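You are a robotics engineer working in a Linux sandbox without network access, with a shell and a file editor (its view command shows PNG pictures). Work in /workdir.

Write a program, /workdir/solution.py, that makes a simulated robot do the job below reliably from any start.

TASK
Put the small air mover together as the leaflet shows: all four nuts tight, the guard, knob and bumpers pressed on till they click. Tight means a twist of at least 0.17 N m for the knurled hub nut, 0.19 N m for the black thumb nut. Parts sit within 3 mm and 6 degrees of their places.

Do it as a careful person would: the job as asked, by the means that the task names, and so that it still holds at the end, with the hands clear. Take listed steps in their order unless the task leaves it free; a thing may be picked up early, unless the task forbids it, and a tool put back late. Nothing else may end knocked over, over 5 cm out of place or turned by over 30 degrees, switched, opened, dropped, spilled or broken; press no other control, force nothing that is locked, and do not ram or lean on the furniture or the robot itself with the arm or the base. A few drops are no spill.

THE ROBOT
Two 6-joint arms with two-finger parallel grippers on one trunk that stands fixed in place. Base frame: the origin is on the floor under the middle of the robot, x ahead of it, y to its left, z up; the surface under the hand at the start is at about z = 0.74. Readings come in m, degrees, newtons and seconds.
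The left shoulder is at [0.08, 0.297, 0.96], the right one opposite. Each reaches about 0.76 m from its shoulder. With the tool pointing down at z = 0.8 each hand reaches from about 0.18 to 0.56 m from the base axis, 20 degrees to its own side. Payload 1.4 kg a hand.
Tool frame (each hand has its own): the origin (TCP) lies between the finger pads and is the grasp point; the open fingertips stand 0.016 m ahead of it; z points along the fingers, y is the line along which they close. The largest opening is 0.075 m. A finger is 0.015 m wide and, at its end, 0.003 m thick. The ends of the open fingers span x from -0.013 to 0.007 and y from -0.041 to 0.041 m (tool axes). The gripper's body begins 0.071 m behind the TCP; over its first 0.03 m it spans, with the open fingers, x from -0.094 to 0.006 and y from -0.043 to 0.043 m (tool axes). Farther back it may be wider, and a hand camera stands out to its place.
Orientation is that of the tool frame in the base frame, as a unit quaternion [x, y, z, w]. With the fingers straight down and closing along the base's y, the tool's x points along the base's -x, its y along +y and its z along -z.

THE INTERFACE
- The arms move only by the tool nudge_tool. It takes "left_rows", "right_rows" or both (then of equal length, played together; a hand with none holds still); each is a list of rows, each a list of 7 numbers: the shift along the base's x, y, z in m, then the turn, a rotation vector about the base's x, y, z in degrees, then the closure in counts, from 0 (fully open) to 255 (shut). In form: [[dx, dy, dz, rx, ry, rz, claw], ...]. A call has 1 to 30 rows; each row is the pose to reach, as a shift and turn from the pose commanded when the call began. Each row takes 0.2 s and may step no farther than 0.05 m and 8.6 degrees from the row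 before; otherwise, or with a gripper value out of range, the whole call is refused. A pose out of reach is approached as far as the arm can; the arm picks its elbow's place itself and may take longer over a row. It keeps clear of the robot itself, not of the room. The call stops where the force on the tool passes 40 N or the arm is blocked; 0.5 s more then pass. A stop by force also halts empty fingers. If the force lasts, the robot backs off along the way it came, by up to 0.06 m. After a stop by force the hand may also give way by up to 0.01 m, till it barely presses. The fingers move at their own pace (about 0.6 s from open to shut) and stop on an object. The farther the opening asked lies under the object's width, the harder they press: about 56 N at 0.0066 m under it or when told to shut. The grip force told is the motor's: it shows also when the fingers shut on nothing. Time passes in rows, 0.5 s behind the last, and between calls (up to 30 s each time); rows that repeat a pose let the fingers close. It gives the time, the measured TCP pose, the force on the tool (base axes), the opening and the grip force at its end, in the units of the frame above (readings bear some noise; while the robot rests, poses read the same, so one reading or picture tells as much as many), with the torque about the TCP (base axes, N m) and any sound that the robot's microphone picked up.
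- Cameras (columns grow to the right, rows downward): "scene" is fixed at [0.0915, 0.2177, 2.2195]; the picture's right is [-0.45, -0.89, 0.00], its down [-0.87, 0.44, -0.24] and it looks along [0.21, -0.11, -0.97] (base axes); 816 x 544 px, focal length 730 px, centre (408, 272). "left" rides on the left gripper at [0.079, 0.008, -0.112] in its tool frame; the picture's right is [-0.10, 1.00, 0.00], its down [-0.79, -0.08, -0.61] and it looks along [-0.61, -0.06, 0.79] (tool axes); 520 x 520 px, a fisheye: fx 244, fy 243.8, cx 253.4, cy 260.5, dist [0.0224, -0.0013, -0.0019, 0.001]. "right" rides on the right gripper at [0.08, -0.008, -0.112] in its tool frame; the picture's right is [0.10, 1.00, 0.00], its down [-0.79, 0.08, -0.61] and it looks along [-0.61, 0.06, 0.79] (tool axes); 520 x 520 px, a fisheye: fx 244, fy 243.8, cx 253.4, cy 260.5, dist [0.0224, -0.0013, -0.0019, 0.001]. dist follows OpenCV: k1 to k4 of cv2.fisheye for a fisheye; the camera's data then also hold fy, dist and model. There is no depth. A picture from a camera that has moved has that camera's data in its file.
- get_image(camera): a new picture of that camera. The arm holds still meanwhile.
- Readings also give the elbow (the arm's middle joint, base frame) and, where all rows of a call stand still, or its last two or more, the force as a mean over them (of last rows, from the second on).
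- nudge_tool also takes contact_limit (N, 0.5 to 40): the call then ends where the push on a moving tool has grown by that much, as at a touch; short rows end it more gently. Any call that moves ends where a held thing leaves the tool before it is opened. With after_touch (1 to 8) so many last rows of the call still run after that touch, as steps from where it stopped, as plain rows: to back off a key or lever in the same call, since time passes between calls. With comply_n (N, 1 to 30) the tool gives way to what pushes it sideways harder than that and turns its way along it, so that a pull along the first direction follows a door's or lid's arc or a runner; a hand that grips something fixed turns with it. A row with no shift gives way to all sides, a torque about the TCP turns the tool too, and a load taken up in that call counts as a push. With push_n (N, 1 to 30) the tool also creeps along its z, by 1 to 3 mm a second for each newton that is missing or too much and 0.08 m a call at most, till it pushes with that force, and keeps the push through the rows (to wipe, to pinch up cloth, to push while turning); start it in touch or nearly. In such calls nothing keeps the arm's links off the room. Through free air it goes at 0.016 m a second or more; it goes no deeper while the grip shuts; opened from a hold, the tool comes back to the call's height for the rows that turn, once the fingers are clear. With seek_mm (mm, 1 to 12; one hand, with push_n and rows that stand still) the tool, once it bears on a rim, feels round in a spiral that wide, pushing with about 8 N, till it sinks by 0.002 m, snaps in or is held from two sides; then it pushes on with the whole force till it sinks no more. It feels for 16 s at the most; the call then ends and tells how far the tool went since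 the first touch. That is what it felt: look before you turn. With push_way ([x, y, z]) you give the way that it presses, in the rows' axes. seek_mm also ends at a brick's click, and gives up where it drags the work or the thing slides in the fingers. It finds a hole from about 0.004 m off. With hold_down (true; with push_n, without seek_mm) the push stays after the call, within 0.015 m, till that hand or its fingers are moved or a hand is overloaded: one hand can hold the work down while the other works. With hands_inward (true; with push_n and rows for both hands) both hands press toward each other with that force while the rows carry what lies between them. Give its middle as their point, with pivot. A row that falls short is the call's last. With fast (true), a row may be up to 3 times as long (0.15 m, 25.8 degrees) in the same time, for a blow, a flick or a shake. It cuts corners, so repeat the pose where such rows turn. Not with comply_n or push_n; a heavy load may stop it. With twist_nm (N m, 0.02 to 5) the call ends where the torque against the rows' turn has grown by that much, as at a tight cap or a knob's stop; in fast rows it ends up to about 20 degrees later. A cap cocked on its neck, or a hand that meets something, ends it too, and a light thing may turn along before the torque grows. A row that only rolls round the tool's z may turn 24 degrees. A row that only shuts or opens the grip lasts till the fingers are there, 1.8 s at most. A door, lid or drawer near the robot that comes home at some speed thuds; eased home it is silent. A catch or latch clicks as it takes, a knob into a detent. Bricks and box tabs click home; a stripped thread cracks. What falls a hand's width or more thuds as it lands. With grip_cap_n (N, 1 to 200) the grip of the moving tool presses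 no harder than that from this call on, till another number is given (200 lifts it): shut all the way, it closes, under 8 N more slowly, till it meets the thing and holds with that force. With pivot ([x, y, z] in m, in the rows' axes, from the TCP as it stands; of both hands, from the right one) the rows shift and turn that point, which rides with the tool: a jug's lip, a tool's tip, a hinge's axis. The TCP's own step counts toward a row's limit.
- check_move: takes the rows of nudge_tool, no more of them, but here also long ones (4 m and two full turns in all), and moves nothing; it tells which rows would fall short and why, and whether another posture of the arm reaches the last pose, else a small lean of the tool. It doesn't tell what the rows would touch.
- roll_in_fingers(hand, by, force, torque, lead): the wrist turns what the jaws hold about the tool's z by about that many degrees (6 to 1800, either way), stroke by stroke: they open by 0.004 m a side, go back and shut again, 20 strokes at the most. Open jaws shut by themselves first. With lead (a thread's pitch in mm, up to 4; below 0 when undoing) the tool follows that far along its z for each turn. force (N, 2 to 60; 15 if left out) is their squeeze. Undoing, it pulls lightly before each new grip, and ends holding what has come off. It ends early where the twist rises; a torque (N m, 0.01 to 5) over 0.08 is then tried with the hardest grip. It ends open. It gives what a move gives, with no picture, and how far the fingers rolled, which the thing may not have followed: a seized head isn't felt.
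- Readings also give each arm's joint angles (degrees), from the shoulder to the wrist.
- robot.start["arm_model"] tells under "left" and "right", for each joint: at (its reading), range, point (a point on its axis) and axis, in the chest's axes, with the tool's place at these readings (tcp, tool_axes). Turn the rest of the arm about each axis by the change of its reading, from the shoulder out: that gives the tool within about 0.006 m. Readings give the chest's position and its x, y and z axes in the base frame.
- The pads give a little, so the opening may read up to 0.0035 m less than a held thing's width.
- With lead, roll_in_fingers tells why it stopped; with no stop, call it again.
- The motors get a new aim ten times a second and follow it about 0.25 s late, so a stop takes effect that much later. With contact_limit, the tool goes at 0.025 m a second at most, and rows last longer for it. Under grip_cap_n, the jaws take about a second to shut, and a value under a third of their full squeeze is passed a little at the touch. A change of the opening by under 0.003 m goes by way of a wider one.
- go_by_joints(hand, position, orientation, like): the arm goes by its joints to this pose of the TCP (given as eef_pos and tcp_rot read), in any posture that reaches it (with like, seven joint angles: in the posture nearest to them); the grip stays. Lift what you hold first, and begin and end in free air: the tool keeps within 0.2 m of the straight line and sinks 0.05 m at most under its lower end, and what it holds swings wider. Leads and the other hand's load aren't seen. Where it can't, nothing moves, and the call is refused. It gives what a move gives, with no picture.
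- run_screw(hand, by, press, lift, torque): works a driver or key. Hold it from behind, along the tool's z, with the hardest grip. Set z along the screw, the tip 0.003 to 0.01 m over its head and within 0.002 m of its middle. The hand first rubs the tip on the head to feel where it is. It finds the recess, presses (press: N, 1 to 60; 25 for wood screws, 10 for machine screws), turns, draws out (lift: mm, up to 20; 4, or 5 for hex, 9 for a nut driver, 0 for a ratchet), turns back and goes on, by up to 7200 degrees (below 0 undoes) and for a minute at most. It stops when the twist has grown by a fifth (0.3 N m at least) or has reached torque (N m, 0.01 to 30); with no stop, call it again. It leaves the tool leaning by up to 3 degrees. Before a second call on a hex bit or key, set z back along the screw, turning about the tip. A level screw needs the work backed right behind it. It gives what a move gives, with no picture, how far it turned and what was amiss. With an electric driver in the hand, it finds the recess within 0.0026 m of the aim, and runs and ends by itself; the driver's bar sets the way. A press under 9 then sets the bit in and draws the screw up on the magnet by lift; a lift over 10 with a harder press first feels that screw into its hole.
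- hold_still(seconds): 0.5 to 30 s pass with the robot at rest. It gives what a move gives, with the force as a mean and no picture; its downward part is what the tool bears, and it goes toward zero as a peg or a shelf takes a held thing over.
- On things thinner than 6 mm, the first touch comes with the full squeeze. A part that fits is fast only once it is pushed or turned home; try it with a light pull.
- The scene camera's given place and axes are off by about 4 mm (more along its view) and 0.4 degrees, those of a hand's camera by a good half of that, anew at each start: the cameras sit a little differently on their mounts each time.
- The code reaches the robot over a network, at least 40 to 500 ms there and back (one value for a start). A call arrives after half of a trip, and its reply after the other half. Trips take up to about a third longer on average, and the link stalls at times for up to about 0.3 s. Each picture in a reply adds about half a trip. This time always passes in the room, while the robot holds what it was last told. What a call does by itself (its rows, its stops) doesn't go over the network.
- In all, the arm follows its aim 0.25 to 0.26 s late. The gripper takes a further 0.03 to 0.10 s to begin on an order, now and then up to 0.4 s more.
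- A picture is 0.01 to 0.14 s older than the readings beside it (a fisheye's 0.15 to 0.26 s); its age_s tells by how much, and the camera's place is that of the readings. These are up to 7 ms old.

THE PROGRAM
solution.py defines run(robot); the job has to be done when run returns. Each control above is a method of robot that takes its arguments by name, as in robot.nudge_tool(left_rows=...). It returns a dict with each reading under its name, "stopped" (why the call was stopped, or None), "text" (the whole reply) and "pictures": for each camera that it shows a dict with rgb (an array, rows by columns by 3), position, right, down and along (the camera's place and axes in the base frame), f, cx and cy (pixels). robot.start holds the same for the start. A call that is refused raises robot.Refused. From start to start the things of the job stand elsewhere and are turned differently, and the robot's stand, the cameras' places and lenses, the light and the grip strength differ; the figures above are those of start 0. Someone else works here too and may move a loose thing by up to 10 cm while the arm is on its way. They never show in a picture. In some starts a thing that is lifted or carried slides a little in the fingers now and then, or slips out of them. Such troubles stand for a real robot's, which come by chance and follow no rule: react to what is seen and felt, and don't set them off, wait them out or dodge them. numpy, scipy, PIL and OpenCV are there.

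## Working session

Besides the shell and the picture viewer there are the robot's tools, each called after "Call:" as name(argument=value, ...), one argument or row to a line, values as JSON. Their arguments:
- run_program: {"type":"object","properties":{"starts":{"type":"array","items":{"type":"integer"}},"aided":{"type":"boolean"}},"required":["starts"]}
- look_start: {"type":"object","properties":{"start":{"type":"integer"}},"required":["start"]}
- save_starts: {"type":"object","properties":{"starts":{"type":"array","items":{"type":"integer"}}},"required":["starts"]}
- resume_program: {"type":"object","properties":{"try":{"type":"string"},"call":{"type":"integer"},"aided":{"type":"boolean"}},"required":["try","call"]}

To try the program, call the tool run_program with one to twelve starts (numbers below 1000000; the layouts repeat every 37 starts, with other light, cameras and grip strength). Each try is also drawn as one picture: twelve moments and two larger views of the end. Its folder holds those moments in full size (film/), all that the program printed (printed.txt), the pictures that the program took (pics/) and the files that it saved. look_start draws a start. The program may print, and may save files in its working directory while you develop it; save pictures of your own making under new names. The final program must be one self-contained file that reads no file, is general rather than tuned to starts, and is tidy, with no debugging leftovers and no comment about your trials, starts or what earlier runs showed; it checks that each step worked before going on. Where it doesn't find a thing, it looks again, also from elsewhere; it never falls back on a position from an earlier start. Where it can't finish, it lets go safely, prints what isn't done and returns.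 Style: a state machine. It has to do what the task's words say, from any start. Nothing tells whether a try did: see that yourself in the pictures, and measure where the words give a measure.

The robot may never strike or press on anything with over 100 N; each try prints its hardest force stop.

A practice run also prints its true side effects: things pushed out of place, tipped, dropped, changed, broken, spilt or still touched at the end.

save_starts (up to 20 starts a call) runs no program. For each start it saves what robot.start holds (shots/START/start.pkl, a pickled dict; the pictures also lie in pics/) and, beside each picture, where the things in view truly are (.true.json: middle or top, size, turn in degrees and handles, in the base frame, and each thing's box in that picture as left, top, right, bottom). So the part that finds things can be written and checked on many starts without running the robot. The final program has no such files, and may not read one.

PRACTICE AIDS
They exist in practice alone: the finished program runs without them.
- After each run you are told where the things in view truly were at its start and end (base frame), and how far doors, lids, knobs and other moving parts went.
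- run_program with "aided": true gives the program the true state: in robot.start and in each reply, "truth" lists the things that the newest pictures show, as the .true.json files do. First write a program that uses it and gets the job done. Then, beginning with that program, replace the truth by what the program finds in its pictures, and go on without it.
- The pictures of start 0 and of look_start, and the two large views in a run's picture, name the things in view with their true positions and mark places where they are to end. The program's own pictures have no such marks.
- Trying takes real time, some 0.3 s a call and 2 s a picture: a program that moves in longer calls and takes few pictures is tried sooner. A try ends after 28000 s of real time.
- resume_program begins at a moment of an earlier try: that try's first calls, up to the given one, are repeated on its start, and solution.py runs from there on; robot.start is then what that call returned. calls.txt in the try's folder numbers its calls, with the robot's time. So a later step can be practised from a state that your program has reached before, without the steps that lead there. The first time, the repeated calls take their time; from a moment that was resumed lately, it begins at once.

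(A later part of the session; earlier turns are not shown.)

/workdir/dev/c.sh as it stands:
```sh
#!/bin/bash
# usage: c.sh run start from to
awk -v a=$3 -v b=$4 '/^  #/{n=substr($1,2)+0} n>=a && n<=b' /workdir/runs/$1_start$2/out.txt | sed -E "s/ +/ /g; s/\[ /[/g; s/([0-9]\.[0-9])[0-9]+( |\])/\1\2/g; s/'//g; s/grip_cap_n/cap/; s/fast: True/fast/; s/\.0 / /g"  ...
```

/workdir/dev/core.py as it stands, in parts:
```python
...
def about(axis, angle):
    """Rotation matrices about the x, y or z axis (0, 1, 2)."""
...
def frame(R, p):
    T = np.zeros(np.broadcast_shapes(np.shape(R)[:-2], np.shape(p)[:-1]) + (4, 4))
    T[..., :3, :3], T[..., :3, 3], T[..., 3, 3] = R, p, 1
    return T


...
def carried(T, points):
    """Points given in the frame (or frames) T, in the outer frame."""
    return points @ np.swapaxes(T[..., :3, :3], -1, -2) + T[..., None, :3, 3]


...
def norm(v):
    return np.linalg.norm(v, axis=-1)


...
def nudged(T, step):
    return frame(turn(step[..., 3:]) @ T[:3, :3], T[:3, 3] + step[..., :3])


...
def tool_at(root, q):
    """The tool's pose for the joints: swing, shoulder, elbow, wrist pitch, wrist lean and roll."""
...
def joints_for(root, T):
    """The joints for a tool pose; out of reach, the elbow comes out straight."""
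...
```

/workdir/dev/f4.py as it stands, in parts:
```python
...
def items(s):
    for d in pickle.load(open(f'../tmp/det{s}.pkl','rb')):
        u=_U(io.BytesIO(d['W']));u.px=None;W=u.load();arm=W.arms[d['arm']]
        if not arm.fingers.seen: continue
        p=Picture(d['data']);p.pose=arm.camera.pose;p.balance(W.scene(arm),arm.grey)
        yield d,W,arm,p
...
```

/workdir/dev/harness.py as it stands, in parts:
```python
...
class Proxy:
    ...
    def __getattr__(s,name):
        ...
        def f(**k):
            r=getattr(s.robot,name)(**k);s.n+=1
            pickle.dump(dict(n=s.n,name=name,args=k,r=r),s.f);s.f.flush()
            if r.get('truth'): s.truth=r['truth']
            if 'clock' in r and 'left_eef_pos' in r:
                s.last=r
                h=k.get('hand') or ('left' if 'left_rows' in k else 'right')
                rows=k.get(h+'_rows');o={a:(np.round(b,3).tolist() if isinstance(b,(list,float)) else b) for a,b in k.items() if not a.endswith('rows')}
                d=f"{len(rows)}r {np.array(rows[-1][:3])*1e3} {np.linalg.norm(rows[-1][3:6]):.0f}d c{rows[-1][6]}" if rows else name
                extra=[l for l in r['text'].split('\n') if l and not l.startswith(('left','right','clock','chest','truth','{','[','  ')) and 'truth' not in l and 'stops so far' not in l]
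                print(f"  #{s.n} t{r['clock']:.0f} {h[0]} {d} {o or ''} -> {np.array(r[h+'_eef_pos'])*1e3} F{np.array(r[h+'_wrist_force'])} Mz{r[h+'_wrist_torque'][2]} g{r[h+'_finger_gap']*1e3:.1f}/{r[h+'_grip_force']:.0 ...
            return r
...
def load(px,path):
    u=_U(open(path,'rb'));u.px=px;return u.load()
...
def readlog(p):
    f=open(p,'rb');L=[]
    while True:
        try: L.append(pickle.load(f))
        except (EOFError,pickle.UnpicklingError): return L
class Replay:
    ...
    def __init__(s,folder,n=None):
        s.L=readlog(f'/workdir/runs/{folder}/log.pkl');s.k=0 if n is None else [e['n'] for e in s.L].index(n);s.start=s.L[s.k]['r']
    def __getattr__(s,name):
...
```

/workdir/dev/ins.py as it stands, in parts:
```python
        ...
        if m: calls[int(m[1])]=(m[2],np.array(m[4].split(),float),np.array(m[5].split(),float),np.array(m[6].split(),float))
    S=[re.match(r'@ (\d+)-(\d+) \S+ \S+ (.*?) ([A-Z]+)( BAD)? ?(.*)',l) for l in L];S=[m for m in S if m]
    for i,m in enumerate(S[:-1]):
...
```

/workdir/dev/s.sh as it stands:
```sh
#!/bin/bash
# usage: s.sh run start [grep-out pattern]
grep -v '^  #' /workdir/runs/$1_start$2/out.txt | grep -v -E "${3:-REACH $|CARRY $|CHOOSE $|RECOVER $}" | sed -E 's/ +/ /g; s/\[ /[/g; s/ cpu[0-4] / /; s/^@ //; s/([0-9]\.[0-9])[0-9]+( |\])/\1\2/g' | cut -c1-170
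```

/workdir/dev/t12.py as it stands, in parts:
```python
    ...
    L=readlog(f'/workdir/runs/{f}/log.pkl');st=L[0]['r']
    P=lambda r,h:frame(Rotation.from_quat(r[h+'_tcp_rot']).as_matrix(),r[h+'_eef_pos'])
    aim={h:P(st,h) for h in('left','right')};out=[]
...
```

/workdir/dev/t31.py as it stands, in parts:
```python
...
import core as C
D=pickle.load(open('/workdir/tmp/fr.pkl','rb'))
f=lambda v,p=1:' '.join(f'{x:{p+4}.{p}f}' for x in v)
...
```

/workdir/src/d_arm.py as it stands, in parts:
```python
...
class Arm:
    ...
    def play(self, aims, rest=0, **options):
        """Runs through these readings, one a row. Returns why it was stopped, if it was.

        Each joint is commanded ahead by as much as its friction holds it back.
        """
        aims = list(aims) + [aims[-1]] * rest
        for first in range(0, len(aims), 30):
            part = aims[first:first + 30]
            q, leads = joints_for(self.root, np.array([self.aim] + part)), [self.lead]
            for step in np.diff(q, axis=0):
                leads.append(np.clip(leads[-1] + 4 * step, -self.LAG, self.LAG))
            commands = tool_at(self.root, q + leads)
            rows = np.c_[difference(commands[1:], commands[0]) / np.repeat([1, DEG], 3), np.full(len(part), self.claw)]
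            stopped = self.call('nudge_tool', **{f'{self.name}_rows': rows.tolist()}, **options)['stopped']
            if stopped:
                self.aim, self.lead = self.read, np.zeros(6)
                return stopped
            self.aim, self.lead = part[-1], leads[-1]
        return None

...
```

```bash
cd /workdir/dev; f(){ ./s.sh 018 $1 | grep -E "$2" | cut -c1-135 | head -$3; echo; }; f 17 "bumper (ALIGN|INSERT|RELEASE)|^bumper" 18; f 6 "hub nut (ALIGN|FEEL|INSERT|RELEASE)" 14; f 4 "knob (ALIGN|INSERT|RELEASE)|^knob|hub nut SCREW|^hub" 12; f 16 "mount (ALIGN|INSERT|RELEASE)|^mount" 18
```

```text
617-622 t1304+7 bumper ALIGN miss [0.2 0.5 13.6] skew [0.6 0. ] m0.77/23
622-629 t1311+12 bumper INSERT miss [0.0 2.8 9.8] skew [1.3 0. ] m0.77/23
629-632 t1323+3 bumper ALIGN miss [-2.3 -0.9 12.8] skew [0.3 0. ] m0.85/21
632-640 t1326+13 bumper INSERT miss [0.4 1.8 10.5 ] skew [1.1 0. ] m0.85/21
640-645 t1339+6 bumper ALIGN miss [1.3 0.2 15.5] skew [0.1 0. ] m0.80/22
645-653 t1346+13 bumper INSERT miss [-0.4 3.1 9.3] skew [1.2 0. ] m0.80/22
653-658 t1359+7 bumper ALIGN miss [2.7 -1.3 14.6] skew [0.4 0. ] m0.79/23
bumper, insert: the part does not go home on its seat
658-663 t1366+9 bumper INSERT BAD miss [0.5 1.3 -2.2] skew [0.6 0. ] m0.79/23
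666-669 t1380+4 bumper ALIGN miss [-3.3 -1.7 13.8] skew [0.3 0. ] m0.76/20
669-678 t1384+14 bumper INSERT miss [1.0 2.5 9.4] skew [3.2 0. ] m0.76/20
678-689 t1398+16 cpu7 bumper ALIGN miss [-0.0 0.0 14.8] skew [0.1 0. ] m0.83/23
689-698 t1414+14 bumper INSERT miss [1.3 2.7 9.0] skew [2.3 0. ] m0.83/23
698-701 t1428+4 bumper ALIGN miss [-0.8 -1.7 16.6] skew [0.6 0. ] m0.82/23
701-710 t1432+15 bumper INSERT miss [1.0 1.5 9.7] skew [2.0 0. ] m0.82/23
710-713 t1447+4 bumper ALIGN miss [3.9 1.9 13.3] skew [0.6 0. ] m0.79/23
bumper, insert: the part does not go home on its seat
713-720 t1451+12 bumper INSERT BAD miss [13.5 6.4 -2.4] skew [2.8 0. ] m0.79/23

138-143 t262+5 hub nut ALIGN miss [0.6 0.2 11. ] skew [0.4 0. ] m0.76/32
143-146 t268+6 hub nut FEEL miss [-1.8 5.9 10.6 ] skew [0.1 0. ] m0.76/32
146-151 t273+6 hub nut ALIGN miss [0.4 0.4 12.0] skew [0.2 0. ] m0.77/32
151-154 t279+5 hub nut INSERT miss [-0.2 -1.5 8.8] skew [0.1 0. ] m0.77/32 deeper 0.5
154-157 t284+3 hub nut ALIGN miss [-0.7 -1.2 11.1] skew [0.1 0. ] m0.77/31
157-160 t287+6 hub nut INSERT miss [-1.3 -1.6 9.2] skew [0.3 0. ] m0.77/31 deeper 0.3
160-163 t292+3 hub nut ALIGN miss [1.0 0.0 11.0] skew [0.3 0. ] m0.77/31
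163-166 t295+5 hub nut INSERT miss [-2.1 -0.9 9.1] skew [0.5 0. ] m0.77/31 deeper 0.1
166-169 t300+3 hub nut ALIGN miss [2.8 1.4 12.4] skew [0.1 0. ] m0.77/31
169-170 t304+3 hub nut INSERT BAD miss [-0.3 -1.2 0.1 ] skew [0.2 0. ] m0.77/31 deeper 0.6
173-176 t313+4 hub nut ALIGN miss [-0.6 -3.5 8.8] skew [1.3 0. ] m0.55/29
176-179 t317+5 hub nut FEEL miss [-7.6 -5.9 9.4] skew [0.8 0. ] m0.55/29
179-184 t323+6 hub nut ALIGN miss [0.5 -4.3 11.7] skew [0.1 0. ] m0.67/28
184-187 t329+5 hub nut INSERT miss [0.2 -3.5 10.5] skew [0.3 0. ] m0.67/28 deeper 0.0

hub nut, screw: the jaws did not shut on the nut
195-273 t388+194 cpu8 hub nut SCREW BAD turned 2685 z -7.0 m0.6 TRUE [-0.5 -0.5 72. ] yaw -154 tilt 0
277-294 t588+36 hub nut SCREW turned 2921 z -7.5 m0.8 TRUE [0.4 -0.8 72. ] yaw -154 tilt 0
305-312 t658+9 knob ALIGN miss [-0.2 -1.0 16.7] skew [0.3 -0.3] m0.73/34
312-317 t667+9 knob INSERT miss [-0.5 -1.7 -3.1] skew [0.9 0.2] m0.73/34
317-321 t676+5 knob RELEASE miss [-0.4 -0.7 0. ] skew [0.1 7.3] m0.81/41 TRUE [69.4 -117.0 34. ] yaw 5 tilt 0

29-31 t76+3 mount ALIGN miss [0.6 -0.3 6.4] skew [0.1 0. ] m0.57/36
31-32 t79+1 mount INSERT miss [-1.4 0.1 -1.3 ] skew [0.4 0. ] m0.57/36
32-36 t80+3 mount RELEASE miss [-1.4 0.1 -0. ] skew [0. 0.] m0.83/46 TRUE [-192.5 -246.8 0. ] yaw -140 tilt 0
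44-46 t102+3 mount ALIGN miss [-0.4 1.3 5.8] skew [0.0 0. ] m0.79/21
46-47 t105+1 mount INSERT miss [-2.0 1.2 -1.3 ] skew [0.7 0. ] m0.79/21
47-51 t106+3 mount RELEASE miss [-1.9 1.8 -0. ] skew [0.0 0. ] m0.86/26 TRUE [-65.3 138.2 0. ] yaw -94 tilt 0
72-75 t159+3 mount ALIGN miss [0.1 -1.0 30.4] skew [0.5 0. ] m0.65/35
75-78 t162+4 mount INSERT miss [0.5 -0.1 -2.3 ] skew [0.6 0. ] m0.72/29
78-82 t166+5 mount RELEASE miss [0.1 0.1 0. ] skew [0.0 0. ] m0.82/43 TRUE [-0.4 41.8 7. ] yaw -122 tilt 0
90-95 t185+5 mount ALIGN miss [-0.3 -0.6 29.2] skew [0.1 0. ] m0.62/37
mount, insert: the part does not show between the fingers as it should
95-99 t190+4 mount INSERT BAD miss [0.5 -0.2 -2.7] skew [0.1 0. ] m0.00/0
102-109 t202+7 mount ALIGN miss [0.2 0.8 29.3] skew [0.2 0. ] m0.64/36
mount, insert: the part does not show between the fingers as it should
109-113 t209+4 mount INSERT BAD miss [1.3 -1.4 -3.1] skew [0.6 0. ] m0.00/0
116-118 t221+3 mount ALIGN miss [-0.2 0.9 5.5] skew [0.1 0. ] m0.64/36
118-119 t224+1 mount INSERT miss [0.1 1.0 -1.2] skew [0.0 0. ] m0.64/36
119-123 t225+3 mount RELEASE miss [-0.6 0.9 -0.0] skew [0.0 0. ] m0.85/50 TRUE [-138.5 -10.9 0. ] yaw -107 tilt 0
```

```bash
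cd /workdir; cat src/e_find.py; cd dev; ./c.sh 018 17 617 640 190;  ./c.sh 018 6 141 160 190
```

```text
# ---------------------------------------------------------------- finding things in a picture

# The paint that gives each thing away, and the height and radius (mm) of the blob that it makes.
BLOBS = {'lower': ('orange', 22, 85), 'upper': ('orange', 35, 85), 'impeller': ('white', 28, 25),
         'guard': ('black', 6, 54), 'stand': ('wood', 12, 22), 'capacitor': ('green', 20, 16),
         'knob': ('yellow', 10, 14), 'hub nut': ('brass', 7, 12), 'mount': ('blue', 7, 10),
         'nut': ('black', 8, 13), 'motor': ('copper', 22, 12), 'bumper': ('grey', 6, 11)}
# The turn after which a thing looks and fits the same again; round things are not listed.
PERIOD = {'lower': 360 * DEG, 'upper': 360 * DEG, 'knob': 360 * DEG, 'motor': 120 * DEG,
          'grille': 180 * DEG, 'stand': 180 * DEG}


def tints(colour):
    """Hue and saturation as three channels that sum to nought, plus a little of the brightness."""
    grey = colour.mean(-1, keepdims=True) + 0.12
    return ((colour + 0.12) / grey - 1 + 0.2 * np.log(grey / 1.12)).astype(np.float32)


def saturation(tint):
    return norm(tint - tint.mean(-1, keepdims=True))


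class Chart:
    """A picture laid onto a level plane, without the things already known: it suggests where a thing may be."""

    def __init__(self, picture, bodies, kind, raised):
        paint, height, radius = BLOBS[kind]
        self.picture, self.paint = picture, paint
        self.cell = np.clip(radius / 5, 2.5, 6) * MM
        self.radius = radius * MM / self.cell
        eye = picture.pose[:3, 3]
        x, y = np.arange(0.16, 0.86, self.cell), eye[1] + np.arange(-0.4, 0.4, self.cell)
        self.points = np.stack(np.meshgrid(x, y, [TABLE + (height + raised) * MM], indexing='ij'), -1)[:, :, 0]
        pixels = picture.project(self.points)
        self.open = picture.sample(picture.uncovered(bodies), pixels / 4) * (norm(self.points - eye) < 0.46)
        self.tint = tints(picture.sample(picture.colour, pixels))
        self.bare = (saturation(self.tint) < 0.07) & (np.abs(self.tint.mean(-1)) < 0.15)

    def blurred(self, values, width):
        weights = self.open.astype(np.float32)
        blur = lambda image: cv2.GaussianBlur(image.astype(np.float32), (0, 0), width * self.radius)
        return blur(values * weights) / (blur(weights) + 0.02)

    def ringed(self, values, radius, waves=0):
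        """The mean of the values on a ring round each cell, weighted by so many waves along the ring."""
        size = int(radius / self.cell) + 3
        x, y = np.mgrid[-size:size + 1, -size:size + 1] * self.cell
        ring = np.exp(1j * waves * np.arctan2(y, x)) * (np.abs(np.hypot(x, y) - radius) < 4.5 * MM)
        return signal.fftconvolve(values * self.open, ring / np.abs(ring).sum(), 'same')

    def spokes(self):
        """How clearly the motor's twelve copper bars stand round each cell; the phase tells how they are turned."""
        return self.ringed(np.clip(self.tint[..., 0] - self.tint[..., 2], -0.1, 0.3), 16.5 * MM, 12)

    def rims(self):
        """How clearly the impeller's bright rim runs round each cell."""
        grey = self.tint.mean(-1)
        return self.ringed(np.clip(grey - self.blurred(grey, 0.4), -0.04, 0.04), 61 * MM).real

    def stains(self):
        """How much the paint stands out at each cell from bare table round it."""
        wanted = tints(np.mean(PAINT[self.paint], 0))
        wanted = wanted if saturation(wanted) > 0.1 else np.full(3, -0.1)
        along = self.tint @ wanted / norm(wanted)
        like = np.clip(along - 0.8 * norm(self.tint - along[..., None] * wanted / norm(wanted)), -0.1, None)
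        like = np.minimum(like, 1.3 * norm(wanted) + 0.1)
        score = (self.blurred(like, 0.55) - self.blurred(like, 1.6)) * np.minimum(self.blurred(self.bare, 2), 0.35)
        return score * (cv2.GaussianBlur(self.open.astype(np.float32), (0, 0), 0.55 * self.radius) > 0.55)

    def blobs(self, count):
        """The cells where the thing most likely is."""
        if self.paint == 'copper':
            score = np.abs(self.spokes()) / 3
        else:
            score = self.rims() / 2 if self.paint == 'white' else self.stains()
        cells = np.argwhere((score == ndimage.maximum_filter(score, int(2 * self.radius))) & (score > 0.005))
        return cells[np.argsort(-score[tuple(cells.T)])[:count]]

    def best_shift(self, group, cell):
        """Slides a drawing of the group round this cell; returns how well it fits at best, and the shift."""
        size, slack = int(1.9 * self.radius), int(0.7 * self.radius)
        window = np.stack(np.meshgrid(*[np.arange(-size, size + 1)] * 2, [0], indexing='ij'), -1)[:, :, 0]
        rays = (self.points[tuple(cell)] + window * self.cell - self.picture.pose[:3, 3]).reshape(-1, 3)
        drawn = tints(self.picture.cast(group, rays / norm(rays)[:, None])[2]).reshape(window.shape)
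        around = lambda image: cv2.getRectSubPix(
            image.astype(np.float32), (2 * (size + slack) + 1,) * 2, (float(cell[1]), float(cell[0])))
        seen = [around(self.tint[..., k] * self.open) for k in range(3)] + [around(self.open)]
        weights = [2 * drawn[..., k] for k in range(3)] + [-norm(drawn) ** 2]
        gain = sum(cv2.matchTemplate(a, np.ascontiguousarray(b), cv2.TM_CCORR) for a, b in zip(seen, weights))
        return gain.max(), np.r_[np.array(np.unravel_index(gain.argmax(), gain.shape)) - slack, 0] * self.cell

    def guesses(self, group, cell):
        """Poses in which the group's first thing may stand at this blob."""
        thing, before = group[0], group[0].local
        spot = upright(*self.points[tuple(cell)][:2], TABLE)
        if thing.kind not in PERIOD or thing.kind == 'knob':
            return [spot]
        if thing.kind == 'motor':
            return spot @ upright(0, 0, 0, np.angle(self.spokes()[tuple(cell)]) / 12 + np.arange(4) * 30 * DEG)
        tried = []
        for yaw in np.arange(0, PERIOD[thing.kind] - DEG, 20 * DEG):
            thing.local = spot @ upright(0, 0, 0, yaw)
            gain, shift = self.best_shift(group, cell)
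            if gain > 0:
                tried.append((gain, shifted(thing.local, shift)))
        thing.local = before
        return [pose for _, pose in sorted(tried, key=lambda t: -t[0])[:3]]


def colour_errors(picture, group, bodies):
    """How far the group's hue and its brightness, against the table beside it, are from the model's."""
    corners = picture.project(np.vstack([carried(b.pose, b.shape.points) for b in group]))
    low, high = corners.min(0), corners.max(0)
    pixels = np.stack(np.meshgrid(*np.linspace(1.4 * low - 0.4 * high, 1.4 * high - 0.4 * low, 28).T), -1).reshape(-1, 2)
    pixels = pixels[picture.sample(picture.valid, pixels) > 0]
    if len(pixels) < 50:
        return np.full(2, np.inf)
    _, who, drawn = picture.cast(bodies, picture.rays(pixels))
    seen = picture.sample(picture.colour, pixels)
    own = np.isin(who, [bodies.index(b) for b in group])
    table = (who < 0) & (saturation(tints(seen)) < 0.12)
    if own.sum() < 30 or table.sum() < 30:
        return np.full(2, np.inf)
    off = np.median(tints(seen[own] / np.median(seen[table], 0)) - tints(drawn[own]), 0)
    return np.array([saturation(off), abs(off.mean()) / 0.2])


def pointer_turn(picture, knob, bodies):
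    """How far the dark line on the knob is turned from the model's y axis, if it shows clearly."""
    radii, across = np.arange(4.5, 11.6, 0.5), np.arange(-3, 3.1, 0.25)

    def pixels(angles, sideways):
        points = np.stack(np.broadcast_arrays(-sideways, radii[:, None], 17.6), -1).reshape(-1, 3) * MM
        return picture.project(carried(knob.pose @ frame(about(2, angles), np.zeros(3)), points))

    angles = np.arange(-180, 180, 3) * DEG
    fan = pixels(angles, np.zeros(1))
    clear = picture.cast(bodies, picture.rays(fan.reshape(-1, 2)))[1] == bodies.index(knob)
    light = picture.sample(picture.colour, fan)[..., :2].mean(-1)
    dark = np.median(1 - light / (ndimage.median_filter(light, (23, 1), mode='wrap') + 0.05), 1)
    dark = ndimage.gaussian_filter1d(dark, 1.3, mode='wrap')
    lead = dark.max() - np.roll(dark, -dark.argmax())[10:-10].max()
    if lead < 0.05 or (clear * picture.sample(picture.valid, fan).ravel()).mean() < 0.85:
        return None
    angle = angles[dark.argmax()]
    for _ in range(2):
        light = picture.sample(picture.colour, pixels(angle, across))[:, :2].mean(1).reshape(len(radii), -1)
        dark = np.maximum(1 - light / (np.linspace(light[:, 0], light[:, -1], len(across)).T + 1e-3), 0) ** 2
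        middles = dark @ across / (dark.sum(1) + 1e-9)
        angle += np.polyfit(np.r_[0, radii], np.r_[0, middles], 1, w=np.r_[0.25, np.ones(len(radii))])[0]
    return angle

 #617 t1304 l 21r [15.6 -132.9 91.6] 108d c231 -> [495.6 58.6 883. ] F[-4.3 3.3 -0.1] Mz-0 g18.3/59 
@ 616-617 t1299+5 cpu0 bumper CARRY 
 #618 look l fin0.78/38 low0.87/8 upp0.75/390 imp0.74/63 hub0.44/39 nut0.82/44 nut0.84/48 mot0.73/6 bum*0.83/23
 #619 t1309 l 6r [2.4 0.8 -18.9] 5d c231 -> [499.5 58.1 865.6] F[-0.4 0. 2.2] Mz0 g18.3/59 
 #620 look l fin0.84/38 upp0.74/339 imp0.72/76 hub0.27/38 nut0.83/52 nut0.83/48 bum*0.78/24
 #621 t1311 l 2r [-0.5 0.4 2.4 ] 1d c231 -> [498.9 59.2 864. ] F[4.5 -2. -0.7] Mz0 g18.3/59 
 #622 look l fin0.81/37 upp0.73/343 imp0.63/82 hub0.27/38 nut0.78/53 nut0.80/50 mot0.69/6 bum*0.77/23
@ 617-622 t1304+7 cpu4 bumper ALIGN miss [0.2 0.5 13.6] skew [0.6 0. ] m0.77/23
 #623 t1314 l 5r [-1.2 -0.1 -16.9] 0d c231 -> [498.5 58.9 851.1] F[-0.1 -0.3 3.5] Mz0 g18.3/59 
 #624 t1316 l 3r [-0 0 -3. ] 0d c231 -> [498.6 59.1 849.9] F[-6.2 3.4 5.7] Mz0 g18.3/59 
 #625 t1317 l 3r [-0 0 -3. ] 0d c231 -> [499. 60.1 849.3] F[-2.2 -0.9 13.9] Mz0 g18.3/59 
 #626 t1319 l 3r [-0 0 -3. ] 0d c231 -> [499.1 60.5 848.9] F[-4.6 0.1 16.1] Mz0 g18.3/59 
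 #627 t1320 l 3r [-0 0 -3. ] 0d c231 -> [499.2 60.5 847.6] F[-5.6 1.9 20.5] Mz0 g18.3/59 
 #628 t1321 l 2r [-1.2 3.1 12.1] 1d c231 -> [499.7 60.9 850.5] F[-2.2 0.7 3. ] Mz-0 g18.3/59 
 #629 t1323 l 4r [-0 0 13.3] 0d c231 -> [498.6 60.7 859.6] F[2.6 -2.2 -1.7] Mz-0 g18.3/59 
@ 622-629 t1311+12 cpu0 bumper INSERT miss [0 2.8 9.8] skew [1.3 0. ] m0.77/23
 #630 look l fin0.83/37 upp0.73/332 imp0.55/95 hub0.31/38 nut0.78/53 nut0.80/53 mot0.70/6 bum*0.83/21
 #631 t1326 l 3r [-3.1 -2.9 2.9] 2d c231 -> [497.2 59.3 863.2] F[4.3 -3.1 -1.5] Mz0 g18.3/59 
 #632 look l fin0.83/38 upp0.74/343 imp0.58/91 hub0.27/38 nut0.77/52 nut0.80/52 mot0.73/6 bum*0.85/21
@ 629-632 t1323+3 cpu3 bumper ALIGN miss [-2.3 -0.9 12.8] skew [0.3 0. ] m0.85/21
 #633 t1330 l 5r [2.7 -0.1 -14.6] 1d c231 -> [498.7 60.7 853.4] F[-0.1 -0.7 1.8] Mz0 g18.3/59 
 #634 t1331 l 3r [-0 0 -3. ] 0d c231 -> [498.8 60.5 850.6] F[-0.2 0.3 3.5] Mz0 g18.3/58 
 #635 t1332 l 3r [-0 0 -3. ] 0d c231 -> [499. 60.5 849.5] F[-1.5 1.3 6.9] Mz0 g18.3/59 
 #636 t1334 l 3r [-0 0 -3. ] 0d c231 -> [499. 60.7 848.7] F[-2.1 -0.2 13.4] Mz0 g18.3/59 
 #637 t1335 l 3r [-0 0 -3. ] 0d c231 -> [498.9 60.8 848. ] F[-4.8 1. 17.3] Mz0 g18.3/59 
 #638 t1336 l 3r [-0 0 -3. ] 0d c231 -> [499.1 60.4 847.1] F[-7.3 1.2 20.5] Mz0.1 g18.3/59 
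 #639 t1338 l 3r [1 3.3 14.5] 1d c231 -> [499.6 61.2 850.4] F[3.6 -3.7 2.2] Mz0 g18.3/59 
 #640 t1339 l 4r [-0 0 13.5] 0d c231 -> [499.5 61.5 860.3] F[0.4 0. -3.6] Mz0 g18.3/59 
@ 632-640 t1326+13 cpu0 bumper INSERT miss [0.4 1.8 10.5 ] skew [1.1 0. ] m0.85/21
 #141 look r fin0.85/38 low0.79/492 imp0.84/192 hub*0.76/31 gri0.87/34
 #142 t268 r 2r [-0.5 2.3 6.6] 1d c218 -> [465.9 -31.7 853.1] F[4.8 3.8 -1.7] Mz0 g22.7/54 
 #143 look r fin0.82/38 low0.80/493 imp0.84/192 hub*0.76/32 mot0.82/8 gri0.87/35
@ 138-143 t262+5 cpu3 hub nut ALIGN miss [0.6 0.2 11. ] skew [0.4 0. ] m0.76/32
 #144 t271 r 6r [-2.6 4.6 -17.5 ] 0d c218 -> [462.9 -27. 842.6] F[4.8 2.9 7.9] Mz0 g22.7/54 
 #145 t272 r 1r [-4.3 -1.8 6.2] 1d c218 -> [463.3 -26.5 844.2] F[-2.9 -0.9 -2.7] Mz-0 g22.7/54 
 #146 t273 r 4r [0.6 0.4 9.7] 0d c218 -> [463.3 -25.8 853.1] F[-3. -3.4 -2.3] Mz0 g22.7/54 
@ 143-146 t268+6 cpu0 hub nut FEEL miss [-1.8 5.9 10.6 ] skew [0.1 0. ] m0.76/32
 #147 look r fin0.84/38 low0.80/497 imp0.84/193 hub*0.78/32 mot0.79/10 gri0.87/33
 #148 t277 r 3r [3.7 -5. -1.3] 1d c218 -> [463.5 -32.3 850.8] F[7.6 5.3 -0.9] Mz0 g22.7/54 
 #149 look r fin0.82/38 low0.80/497 imp0.85/192 hub*0.78/31 gri0.87/33
 #150 t279 r 2r [-1.6 -3.7 -0.6] 1d c218 -> [465.3 -33.4 853.3] F[-5.5 -3.3 -1.8] Mz-0 g22.7/54 
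 #151 look r fin0.84/38 low0.80/504 imp0.84/194 hub*0.77/32 mot0.85/7 gri0.86/33
@ 146-151 t273+6 cpu4 hub nut ALIGN miss [0.4 0.4 12.0] skew [0.2 0. ] m0.77/32
 #152 t282 r 5r [2.4 0.8 -16.0] 0d c218 -> [464.5 -34.8 842.1] F[3.7 3.1 8.3] Mz-0 g22.7/54 
 #153 t282 r 1r [-2.5 -1.5 7.5 ] 0d c218 -> [464.7 -34.7 843.2] F[0.2 2.2 0. ] Mz0 g22.7/54 
 #154 t284 r 4r [-0 -0 9.0] 0d c218 -> [464.6 -35.3 850.5] F[0.6 0.7 -2.7] Mz0 g22.7/54 
@ 151-154 t279+5 cpu0 hub nut INSERT miss [-0.2 -1.5 8.8] skew [0.1 0. ] m0.77/32 deeper 0.5
 #155 look r fin0.83/38 low0.80/513 imp0.84/192 hub*0.78/31 gri0.87/34
 #156 t287 r 2r [-1.1 0.5 2.4] 1d c218 -> [463.5 -33.9 853.8] F[8.3 4.7 -0.4] Mz0 g22.7/54 
 #157 look r fin0.82/37 low0.80/510 imp0.84/193 hub*0.77/31 gri0.86/35
@ 154-157 t284+3 cpu3 hub nut ALIGN miss [-0.7 -1.2 11.1] skew [0.1 0. ] m0.77/31
 #158 t290 r 5r [0.8 3 -17.3] 1d c218 -> [462.6 -33.9 842.3] F[3.8 2.2 7. ] Mz0 g22.7/54 
 #159 t291 r 1r [-2.7 -1 6.0] 1d c218 -> [462.9 -34.4 843.5] F[6.2 3.8 1.8] Mz0 g22.7/54 
 #160 t292 r 4r [0.1 0.1 10.3] 0d c218 -> [463.1 -34.3 851.9] F[-1.5 -1.2 -1.8] Mz0 g22.7/54 
@ 157-160 t287+6 cpu0 hub nut INSERT miss [-1.3 -1.6 9.2] skew [0.3 0. ] m0.77/31 deeper 0.3
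```

```bash
cd /workdir; grep -l seek dev/*.py src*/*.py 2>/dev/null; grep -l "seek" runs/*/out.txt runs/*/printed.txt runs/*/calls.txt 2>/dev/null | head; grep -h "seek_mm" runs/*/out.txt | cut -c1-420 | head -20; ls dev/*.md *.md 2>/dev/null; cat src/a_base.py | sed -n 1,145p
```

```text
dev/exp.py
dev/t28.py
src_v3/h_states.py
src_v4/h_states.py
runs/008_start1/out.txt
runs/015_start0/out.txt
runs/015_start1/out.txt
runs/015_start10/out.txt
runs/015_start12/out.txt
runs/015_start14/out.txt
runs/015_start2/out.txt
runs/015_start3/out.txt
runs/015_start4/out.txt
runs/015_start5/out.txt
  #51 t105 l 2r [0. 0. 0.] 0d c214.0 {'push_n': 8, 'seek_mm': 4, 'push_way': [0, 0, -1]} -> [385.   -3.8 770.3] F[-4.9  4.5  8. ] Mz0.07 g18.6/55  the left tool went since the first touch: [-0.0002, -0.0004, 0.0]
  #73 t158 r 2r [0. 0. 0.] 0d c214.0 {'push_n': 8, 'seek_mm': 4, 'push_way': [0, 0, -1]} -> [384.9 -86.3 768.4] F[-3.3 -1.  10.3] Mz0.01 g18.7/56  the right tool went since the first touch: [-0.0003, 0.0003, -0.0001]
  #92 t202 r 2r [0. 0. 0.] 0d c255.0 {'push_n': 8, 'seek_mm': 4, 'push_way': [0, 0, -1]} -> [405.2 -49.9 812.2] F[-5.5 -3.   4.2] Mz0.0 g7.4/56  the right tool went since the first touch: [-0.0005, 0.0002, -0.0004]
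  #112 t248 r 2r [0. 0. 0.] 0d c195.0 {'push_n': 8, 'seek_mm': 4, 'push_way': [0, 0, -1]} -> [403.4 -52.9 809.1] F[-3.  -0.9  8.7] Mz0.05 g25.1/56  the right tool went since the first touch: [-0.0003, 0.0002, 0.0]
  #169 t369 l 2r [0. 0. 0.] 0d c214.0 {'push_n': 8, 'seek_mm': 4, 'push_way': [0, 0, -1]} -> [541.1  25.9 856.1] F[ 0.5  0.4 11.7] Mz0.03 g18.3/56  the left tool went since the first touch: [-0.0001, -0.0007, -0.0003]
  #196 t422 l 2r [0. 0. 0.] 0d c214.0 {'push_n': 8, 'seek_mm': 4, 'push_way': [0, 0, -1]} -> [539.8  26.4 857.3] F[-0.8  0.5 12.6] Mz0.1 g18.6/55  the left tool went since the first touch: [-0.0003, -0.0003, -0.0003]
  #223 t475 l 2r [0. 0. 0.] 0d c214.0 {'push_n': 8, 'seek_mm': 4, 'push_way': [0, 0, -1]} -> [542.8  26.3 857.8] F[ 2.1 -0.8 12.3] Mz0.03 g18.4/56  the left tool went since the first touch: [-0.0004, -0.0004, -0.0001]
  #66 t137 l 2r [0. 0. 0.] 0d c197.0 {'push_n': 8, 'seek_mm': 4, 'push_way': [0, 0, -1]} -> [ 407.5 -141.3  857.4] F[-5.8  7.2 -2.2] Mz0.0 g24.4/55 STOP stopped in row 2 (left hand): it sank and bears again, or is held from two sides; the commanded pose is now the measured one the left tool went since the first touch: [-0.0007, 0.0018, -0.0054] | stopped in row 2 (left hand): it sank and bears again, or is held from 
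  #204 t392 l 2r [0. 0. 0.] 0d c197.0 {'push_n': 8, 'seek_mm': 4, 'push_way': [0, 0, -1]} -> [485.8  23.  855.1] F[-2.5  0.7  3. ] Mz0.01 g24.8/55 STOP stopped in row 2 (left hand): it sank and bears again, or is held from two sides; the commanded pose is now the measured one the left tool went since the first touch: [-0.0011, 0.0013, -0.005] | stopped in row 2 (left hand): it sank and bears again, or is held from tw
  #102 t228 r 2r [0. 0. 0.] 0d c214.0 {'push_n': 8, 'seek_mm': 4, 'push_way': [0, 0, -1]} -> [ 524.  -191.1  767.8] F[-1.8 -0.2  5.7] Mz-0.03 g17.8/35 STOP stopped in row 2 (right hand): it sank and bears again, or is held from two sides; the commanded pose is now the measured one the right tool went since the first touch: [-0.0006, -0.0004, -0.0237] | stopped in row 2 (right hand): it sank and bears again, or is hel
  #169 t362 l 2r [0. 0. 0.] 0d c214.0 {'push_n': 8, 'seek_mm': 4, 'push_way': [0, 0, -1]} -> [ 494.7 -124.   795.4] F[ 0.8 -0.8 12.2] Mz0.09 g17.6/36  the left tool went since the first touch: [0.0, -0.0008, -0.0002]
  #178 t391 l 2r [0. 0. 0.] 0d c214.0 {'push_n': 8, 'seek_mm': 4, 'push_way': [0, 0, -1]} -> [ 492.4 -126.7  795.6] F[ 3.   3.3 11.4] Mz-0.09 g17.5/35  the left tool went since the first touch: [-0.0003, -0.0001, -0.0012]
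  #196 t425 l 2r [0. 0. 0.] 0d c214.0 {'push_n': 8, 'seek_mm': 4, 'push_way': [0, 0, -1]} -> [ 493.5 -123.4  772.3] F[-1.4  2.8  4.6] Mz0.02 g17.5/36 STOP stopped in row 2 (left hand): it sank and bears again, or is held from two sides; the commanded pose is now the measured one the left tool went since the first touch: [0.0, 0.0004, -0.0238] | stopped in row 2 (left hand): it sank and bears again, or is held from tw
  #126 t278 l 2r [0. 0. 0.] 0d c214.0 {'push_n': 8, 'seek_mm': 4, 'push_way': [0, 0, -1]} -> [ 477.8 -138.4  789.2] F[-5.6  3.9  9.5] Mz0.0 g18.5/60  the left tool went since the first touch: [-0.0004, -0.0003, -0.0014]
  #135 t307 l 2r [0. 0. 0.] 0d c214.0 {'push_n': 8, 'seek_mm': 4, 'push_way': [0, 0, -1]} -> [ 475.4 -142.3  787.9] F[-1.5  3.4  8.5] Mz-0.03 g18.5/60  the left tool went since the first touch: [0.0001, -0.0004, 0.0004]
  #147 t339 l 2r [0. 0. 0.] 0d c214.0 {'push_n': 8, 'seek_mm': 4, 'push_way': [0, 0, -1]} -> [ 475.7 -142.9  787.4] F[-0.9  1.6  6.7] Mz0.0 g18.5/59  the left tool went since the first touch: [0.0001, -0.0005, 0.0004]
  #235 t545 l 2r [0. 0. 0.] 0d c214.0 {'push_n': 8, 'seek_mm': 4, 'push_way': [0, 0, -1]} -> [473.4 -35.2 856.8] F[ 0.7 -1.4  3.8] Mz-0.01 g18.6/60 STOP stopped in row 2 (left hand): it sank and bears again, or is held from two sides; the commanded pose is now the measured one the left tool went since the first touch: [0.0003, 0.0, -0.0002] | heard: snap | stopped in row 2 (left hand): it sank and bears again, or is 
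  #108 t291 l 2r [0. 0. 0.] 0d c214.0 {'push_n': 8, 'seek_mm': 4, 'push_way': [0, 0, -1]} -> [498.3 -70.2 797.1] F[ 0.1 -0.4 11.1] Mz0.06 g18.5/52  the left tool went since the first touch: [0.0001, -0.0006, 0.0]
  #135 t347 l 2r [0. 0. 0.] 0d c214.0 {'push_n': 8, 'seek_mm': 4, 'push_way': [0, 0, -1]} -> [497.  -68.4 773.6] F[-3.3  1.8  4.4] Mz0.0 g18.7/52 STOP stopped in row 2 (left hand): it sank and bears again, or is held from two sides; the commanded pose is now the measured one the left tool went since the first touch: [-0.0009, 0.0001, -0.0248] | stopped in row 2 (left hand): it sank and bears again, or is held from tw
  #156 t389 l 2r [0. 0. 0.] 0d c214.0 {'push_n': 8, 'seek_mm': 4, 'push_way': [0, 0, -1]} -> [486.1   0.4 771.7] F[-1.4  1.3  4.1] Mz0.03 g18.0/41 STOP stopped in row 2 (left hand): it sank and bears again, or is held from two sides; the commanded pose is now the measured one the left tool went since the first touch: [-0.0007, -0.0008, -0.0239] | stopped in row 2 (left hand): it sank and bears again, or is held from 
"""Assembles the small air mover with two arms and their hand cameras.

Every part has a simple solid model. The models' edges are fitted to the hand cameras' pictures, and one
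Kalman filter keeps the poses of the parts together with the errors of the arms and the camera mounts.
A state machine works through the leaflet: find a part, pick it, line it up, set it in, fasten and check it.
Lengths are in metres and angles in radians, except in the part models (mm) and where degrees are named.
"""
import collections
import contextlib
import enum
import functools
import itertools
from dataclasses import dataclass

import cv2
import numpy as np
from scipy import linalg, ndimage, signal
from scipy.spatial.transform import Rotation

MM = 1e-3
DEG = np.pi / 180
TABLE = 0.74
UP = np.array([0.0, 0.0, 1.0])


# ---------------------------------------------------------------- poses

def turn(vector):
    return cv2.Rodrigues(np.asarray(vector, float))[0]


def turn_of(matrix):
    return Rotation.from_matrix(matrix).as_rotvec()


def about(axis, angle):
    """Rotation matrices about the x, y or z axis (0, 1, 2)."""
    c, s = np.cos(angle), np.sin(angle)
    i, j = (axis + 1) % 3, (axis + 2) % 3
    R = np.zeros(np.shape(angle) + (3, 3))
    R[..., axis, axis] = 1
    R[..., i, i], R[..., i, j], R[..., j, i], R[..., j, j] = c, -s, s, c
    return R


def frame(R, p):
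    T = np.zeros(np.broadcast_shapes(np.shape(R)[:-2], np.shape(p)[:-1]) + (4, 4))
    T[..., :3, :3], T[..., :3, 3], T[..., 3, 3] = R, p, 1
    return T


def upright(x, y, z, yaw=0.0):
    return frame(about(2, yaw), [x, y, z])


def inverse(T):
    return np.linalg.inv(T)


def shifted(T, offset):
    return frame(T[..., :3, :3], T[..., :3, 3] + offset)


def carried(T, points):
    """Points given in the frame (or frames) T, in the outer frame."""
    return points @ np.swapaxes(T[..., :3, :3], -1, -2) + T[..., None, :3, 3]


def yaw_of(T):
    return np.arctan2(T[1, 0], T[0, 0])


def wrapped(angle, period=2 * np.pi):
    return (angle + period / 2) % period - period / 2


def norm(v):
    return np.linalg.norm(v, axis=-1)


def difference(A, B):
    """The shift and turn that take pose B to pose A."""
    return np.concatenate([A[..., :3, 3] - B[..., :3, 3], turn_of(A[..., :3, :3] @ B[:3, :3].T)], -1)


def nudged(T, step):
    return frame(turn(step[..., 3:]) @ T[:3, :3], T[:3, 3] + step[..., :3])


def lever(arm):
    """Takes a small shift and turn at one point to those at a point this far from it."""
    M = np.eye(6)
    M[:3, 3:] = np.cross(arm, np.eye(3))
    return M


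def both(R):
    return np.kron(np.eye(2), R)


# ---------------------------------------------------------------- the arm's joints

DOWN = np.diag([-1.0, 1.0, -1.0])
WRIST = np.array([-0.044, 0.0, -0.1663])
UPPER_ARM, FOREARM, FOREARM_RISE, WRIST_LINK = 0.264, 0.245, 0.06, 0.074
JOINT_LOW = np.array([-140, -80, 34, -84, -80, -114]) * DEG
JOINT_HIGH = np.array([140, 112, 165, 85, 80, 114]) * DEG


def pointing(heading, tilt):
    """The tool's orientation: jaws level, fingers leaning from straight down toward the heading."""
    return about(2, heading) @ about(1, -np.asarray(tilt)) @ DOWN


def tool_at(root, q):
    """The tool's pose for the joints: swing, shoulder, elbow, wrist pitch, wrist lean and roll."""
    swing, a, elbow, wrist, lean, roll = np.moveaxis(q, -1, 0)
    b = a + elbow - np.pi / 2
    c = b + wrist - np.pi / 2
    out = 0.02 + UPPER_ARM * np.sin(a) + FOREARM * np.cos(b) + FOREARM_RISE * np.sin(b) - WRIST_LINK * np.sin(c)
    high = UPPER_ARM * np.cos(a) - FOREARM * np.sin(b) + FOREARM_RISE * np.cos(b) - WRIST_LINK * np.cos(c)
    R = about(2, swing) @ about(1, c) @ about(0, lean) @ about(2, roll) @ DOWN
    return frame(R, root + np.stack([out * np.cos(swing), out * np.sin(swing), high], -1) - R @ WRIST)


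def joints_for(root, T):
    """The joints for a tool pose; out of reach, the elbow comes out straight."""
    x, y, z = np.moveaxis(T[..., :3, 3] + T[..., :3, :3] @ WRIST - root, -1, 0)
    swing = np.arctan2(y, x)
    M = about(2, -swing) @ T[..., :3, :3] @ DOWN
    pitch = np.arctan2(M[..., 0, 2], M[..., 2, 2])
    out = np.hypot(x, y) - 0.02 + WRIST_LINK * np.sin(pitch)
    high = z + WRIST_LINK * np.cos(pitch)
    fore = np.hypot(FOREARM, FOREARM_RISE)
    bend = np.arccos(np.clip((out ** 2 + high ** 2 - UPPER_ARM ** 2 - fore ** 2) / (2 * UPPER_ARM * fore), -1, 1))
    shoulder = np.arctan2(out, high) - np.arctan2(fore * np.sin(bend), UPPER_ARM + fore * np.cos(bend))
    elbow = bend + np.arctan2(FOREARM_RISE, FOREARM)
    return np.stack([swing, shoulder, elbow, pitch + np.pi - shoulder - elbow,
                     -np.arcsin(np.clip(M[..., 1, 2], -1, 1)), np.arctan2(M[..., 1, 0], M[..., 1, 1])], -1)


def joint_room(q):
    return np.minimum(q - JOINT_LOW, JOINT_HIGH - q).min(-1)
```

```bash
cd /workdir/dev; cat > fr.py <<'E'
import sys,glob,re,pickle
from harness import *
from scipy.spatial.transform import Rotation as Ro
# extract free-air small moves: joint command path and readings
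out={}
for d in sorted(glob.glob('/workdir/runs/018_start*')):
    txt=open(d+'/out.txt').read()
    st={}
    for a,b,k,s in re.findall(r'@ (\d+)-(\d+) \S+ \S+ (.*?) ([A-Z]+)',txt):
        for n in range(int(a)+1,int(b)+1): st[n]=(s,k,n-int(a))
    L=readlog(d+'/log.pkl');cmd={};rec=[]
    pose=lambda r,h:C.frame(Ro.from_quat(r[h+'_tcp_rot']).as_matrix(),r[h+'_eef_pos'])
    for h in('left','right'): cmd[h]=pose(L[0]['r'],h)
    for e in L[1:]:
        if e['name']!='nudge_tool': continue
        h='left' if 'left_rows' in e['args'] else 'right';root=np.array([.06,.3 if h=='left' else -.3,.96])
        rows=np.array(e['args'][h+'_rows'])
        P=np.array([C.nudged(cmd[h],r[:6]*np.repeat([1,C.DEG],3)) for r in rows])
        qc=C.joints_for(root,np.r_[[cmd[h]],P]);R=pose(e['r'],h)
        cmd[h]=R if e['r']['stopped'] else P[-1]
        rec.append(dict(n=e['n'],h=h,qc=qc,q=C.joints_for(root,R),R=R,st=st.get(e['n'],('','',0)),stop=bool(e['r']['stopped']),F=np.array(e['r'][h+'_wrist_force'])))
    out[d.split('start')[-1]]=rec
pickle.dump(out,open('/workdir/tmp/fr.pkl','wb'))
E
python fr.py; cat > fr2.py <<'E'
import pickle,numpy as np
np.set_printoptions(precision=2,suppress=True,linewidth=200)
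D=np.pi/180
out=pickle.load(open('/workdir/tmp/fr.pkl','rb'))
for s,rec in out.items():
  for h in('left','right'):
    R=[r for r in rec if r['h']==h];line=''
    for j in range(6):
        rev,same=[],[]
        for a,b,c in zip(R,R[1:],R[2:]):
            if c['st'][0]!='ALIGN' or b['stop'] or c['stop'] or b['st'][0] not in('ALIGN','CARRY','INSERT','FEEL'): continue
            d1=(b['q']-a['q'])[j]/D;d2=(c['q']-b['q'])[j]/D
            p1=np.diff(b['qc'][:,j]);p1=p1[abs(p1)>1e-7];p2=np.diff(c['qc'][:,j]);p2=p2[abs(p2)>1e-7]
            if abs(d1)<.1 or abs(d2)<.1 or not len(p2) or not len(p1) or np.sign(p1[-1])!=np.sign(d1) or np.sign(p2[-1])!=np.sign(d2): continue
            de=((c['qc'][-1]-c['q'])-(b['qc'][-1]-b['q']))[j]/D*np.sign(d2)
            (rev if d1*d2<0 else same).append(de)
        f=lambda v:f"{np.median(v):.2f}±{np.std(v):.2f}" if len(v)>2 else '    -    '
        line+=f" |{f(np.array(rev)/2)} {f(same)}"
    print(s.rjust(2),h[0],line)
E
python fr2.py
```

```text
 0 l  |-0.04±0.05 -0.10±0.19 |0.24±0.14 -0.11±0.26 |-0.03±0.26 0.21±0.50 |0.34±0.26 0.01±0.34 |    -     -0.06±0.25 |0.26±0.15 -0.12±0.23
 0 r  |-0.02±0.01 -0.02±0.15 |0.26±0.13     -     |-0.28±0.26 0.40±0.48 |0.50±0.32 -0.06±0.48 |0.27±0.17     -     |    -     -0.10±0.13
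11 l  |-0.01±0.01 0.00±0.07 |0.15±0.16 0.05±0.29 |-0.34±0.28 0.11±0.23 |0.24±0.26 -0.02±0.42 |    -     -0.01±0.18 |    -     0.02±0.05
11 r  |-0.01±0.07 -0.02±0.09 |0.24±0.10 -0.24±0.24 |0.19±0.12 -0.25±0.28 |0.53±0.15 -0.21±0.18 |    -     0.04±0.09 |    -     -0.02±0.12
13 l  |    -         -     |    -         -     |    -         -     |    -         -     |    -         -     |    -         -    
13 r  |    -         -     |    -         -     |    -         -     |    -         -     |    -         -     |    -         -    
14 l  |    -         -     |0.33±0.12     -     |    -     -0.45±0.11 |    -         -     |    -     -0.07±0.20 |    -         -    
14 r  |-0.04±0.07 -0.19±0.10 |0.22±0.13 -0.13±0.22 |0.16±0.21 0.08±0.23 |0.66±0.29 -0.10±0.21 |0.38±0.10 -0.27±0.23 |    -     -0.07±0.18
16 l  |    -     -0.05±0.08 |0.31±0.09 0.04±0.16 |0.05±0.23     -     |0.38±0.20 -0.13±0.30 |    -     -0.24±0.09 |    -     -0.11±0.07
16 r  |-0.04±0.02 -0.08±0.09 |0.24±0.04 0.02±0.13 |0.13±0.16 0.11±0.25 |0.62±0.12 0.08±0.32 |0.33±0.23 -0.11±0.27 |0.34±0.09 -0.06±0.19
17 l  |0.02±0.07 0.00±0.11 |0.17±0.10 0.03±0.23 |0.13±0.20 0.09±0.45 |0.49±0.20 -0.04±0.34 |0.51±0.18 0.06±0.18 |0.46±0.21 -0.10±0.23
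17 r  |-0.03±0.04 -0.05±0.06 |    -         -     |-0.00±0.28 0.21±0.32 |0.39±0.22 -0.00±0.20 |    -     0.03±0.26 |    -     0.00±0.20
 3 l  |-0.04±0.02     -     |0.29±0.15 -0.10±0.26 |0.07±0.27 -0.09±0.29 |0.58±0.09 0.05±0.18 |0.46±0.06 0.01±0.14 |    -     0.03±0.36
 3 r  |    -     -0.06±0.06 |0.25±0.03 0.03±0.16 |-0.03±0.14 0.22±0.44 |0.41±0.16 -0.09±0.33 |0.34±0.12     -     |0.51±0.07 -0.19±0.15
 4 l  |0.03±0.02 -0.03±0.11 |0.30±0.17 -0.01±0.35 |-0.02±0.20 0.09±0.43 |0.30±0.16 0.12±0.39 |0.46±0.09 -0.08±0.14 |0.34±0.06 -0.06±0.14
 4 r  |-0.03±0.04     -     |    -     -0.00±0.28 |    -     -0.13±0.56 |    -     -0.22±0.52 |    -         -     |    -         -    
 5 l  |    -     -0.03±0.07 |    -     0.05±0.19 |0.04±0.17 -0.43±0.58 |0.40±0.15 -0.32±0.35 |0.44±0.04 -0.06±0.09 |    -     -0.06±0.15
 5 r  |    -     -0.02±0.06 |    -         -     |-0.08±0.28 -0.22±0.59 |0.38±0.36 -0.35±0.18 |    -     0.01±0.40 |    -         -    
 6 l  |0.01±0.04 -0.05±0.04 |0.27±0.01 -0.13±0.16 |0.03±0.29 -0.04±0.32 |0.61±0.20 0.19±0.35 |0.39±0.18 -0.05±0.20 |0.40±0.06 0.01±0.12
 6 r  |    -     0.03±0.12 |0.22±0.11 0.00±0.17 |0.12±0.12 0.02±0.75 |0.62±0.23 0.10±0.48 |0.48±0.05 0.04±0.22 |0.39±0.04 -0.13±0.16
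 7 l  |    -     -0.00±0.11 |    -     -0.23±0.18 |0.10±0.13 -0.05±0.46 |0.51±0.05 0.01±0.31 |    -     -0.00±0.12 |    -     -0.04±0.06
 7 r  |-0.01±0.04 -0.10±0.04 |0.24±0.13 -0.09±0.17 |0.02±0.18 0.41±0.47 |0.58±0.23 -0.44±0.47 |    -     0.06±0.05 |    -     -0.24±0.14
 9 l  |    -     -0.07±0.03 |    -     0.06±0.23 |    -         -     |    -         -     |    -         -     |    -     -0.15±0.05
 9 r  |-0.05±0.04 -0.01±0.10 |0.27±0.11 -0.04±0.23 |0.04±0.18 -0.09±0.49 |0.61±0.19 -0.11±0.45 |0.33±0.11 -0.11±0.20 |0.46±0.17 -0.10±0.21
```

```bash
cd /workdir/dev; cat > fr3.py <<'E'
import pickle,numpy as np,core as C,collections
np.set_printoptions(precision=2,suppress=True,linewidth=200)
D=np.pi/180;LAG=C.Arm.LAG
out=pickle.load(open('/workdir/tmp/fr.pkl','rb'));M=[]
for s,rec in out.items():
  for h in('left','right'):
    root=np.array([.06,.3 if h=='left' else -.3,.96])
    R=[r for r in rec if r['h']==h];lead=np.zeros(6);prev=None
    for r in R:
        l0=lead.copy()
        for dc in np.diff(r['qc'],axis=0): lead=np.clip(lead+.8*dc,-LAG,LAG)
        r['da']=r['qc'][-1]-r['qc'][0]-(lead-l0);r['l0']=l0;r['l1']=lead.copy()
        if r['stop']: lead=np.zeros(6)
        if prev is not None:
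            r['want']=C.tool_at(root,prev['q']+r['da']);r['prev']=prev
            foot=lambda T:C.carried(T,np.array([[0,0,.02]]))[0]
            A=C.about(2,-prev['q'][0])
            r['err']=A@(foot(r['R'])-foot(r['want']))*1e3;r['mv']=A@(foot(r['want'])-foot(prev['R']))*1e3;r['s']=s
            M.append(r)
        prev=r
pickle.dump(M,open('/workdir/tmp/fr3.pkl','wb'))
G=collections.defaultdict(list)
for r in M:
    p=r['prev']
    if 'mv' not in p: continue
    if r['st'][0]=='ALIGN' or (r['st'][0] in('INSERT','FEEL') and r['st'][2]==1 and abs(r['F'][2])<3.5) or (r['st'][0]=='GRASP' and r['st'][2]==1):
        cl=lambda m:'far' if np.linalg.norm(m)>60 else 'down' if m[2]<-4 else 'up' if m[2]>4 else 'flat'
        G[r['st'][0],cl(p['mv']),cl(r['mv'])].append(r['err'])
for k,v in sorted(G.items()):
    if len(v)>8: print(k,len(v),'mean',np.mean(v,0),'sd',np.std(v,0))
E
python fr3.py
```

```text
('ALIGN', 'down', 'flat') 81 mean [ 0.06 -0.06 -0.1 ] sd [1.45 0.65 1.46]
('ALIGN', 'far', 'down') 175 mean [-0.04 -0.17 -0.2 ] sd [1.57 0.99 1.54]
('ALIGN', 'flat', 'down') 10 mean [0.18 0.46 0.99] sd [0.81 0.77 1.35]
('ALIGN', 'flat', 'flat') 135 mean [ 0.05 -0.02  0.03] sd [1.34 0.61 1.3 ]
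('ALIGN', 'up', 'down') 20 mean [-0.79  0.04 -0.22] sd [1.74 0.61 1.28]
('ALIGN', 'up', 'flat') 122 mean [-0.22  0.22 -0.19] sd [1.05 0.76 1.42]
('ALIGN', 'up', 'up') 46 mean [ 0.1  -0.2   0.21] sd [0.75 1.04 1.03]
('GRASP', 'down', 'down') 12 mean [-0.19 -1.02  7.82] sd [0.9  0.89 5.33]
('GRASP', 'far', 'down') 182 mean [-0.05  0.06  0.17] sd [1.45 1.11 1.35]
('INSERT', 'down', 'down') 70 mean [0.31 0.14 0.38] sd [0.92 0.64 0.99]
('INSERT', 'flat', 'down') 109 mean [0.34 0.01 0.89] sd [1.1  0.6  1.06]
('INSERT', 'up', 'down') 15 mean [ 0.23 -0.08  1.29] sd [1.11 0.7  1.44]
```

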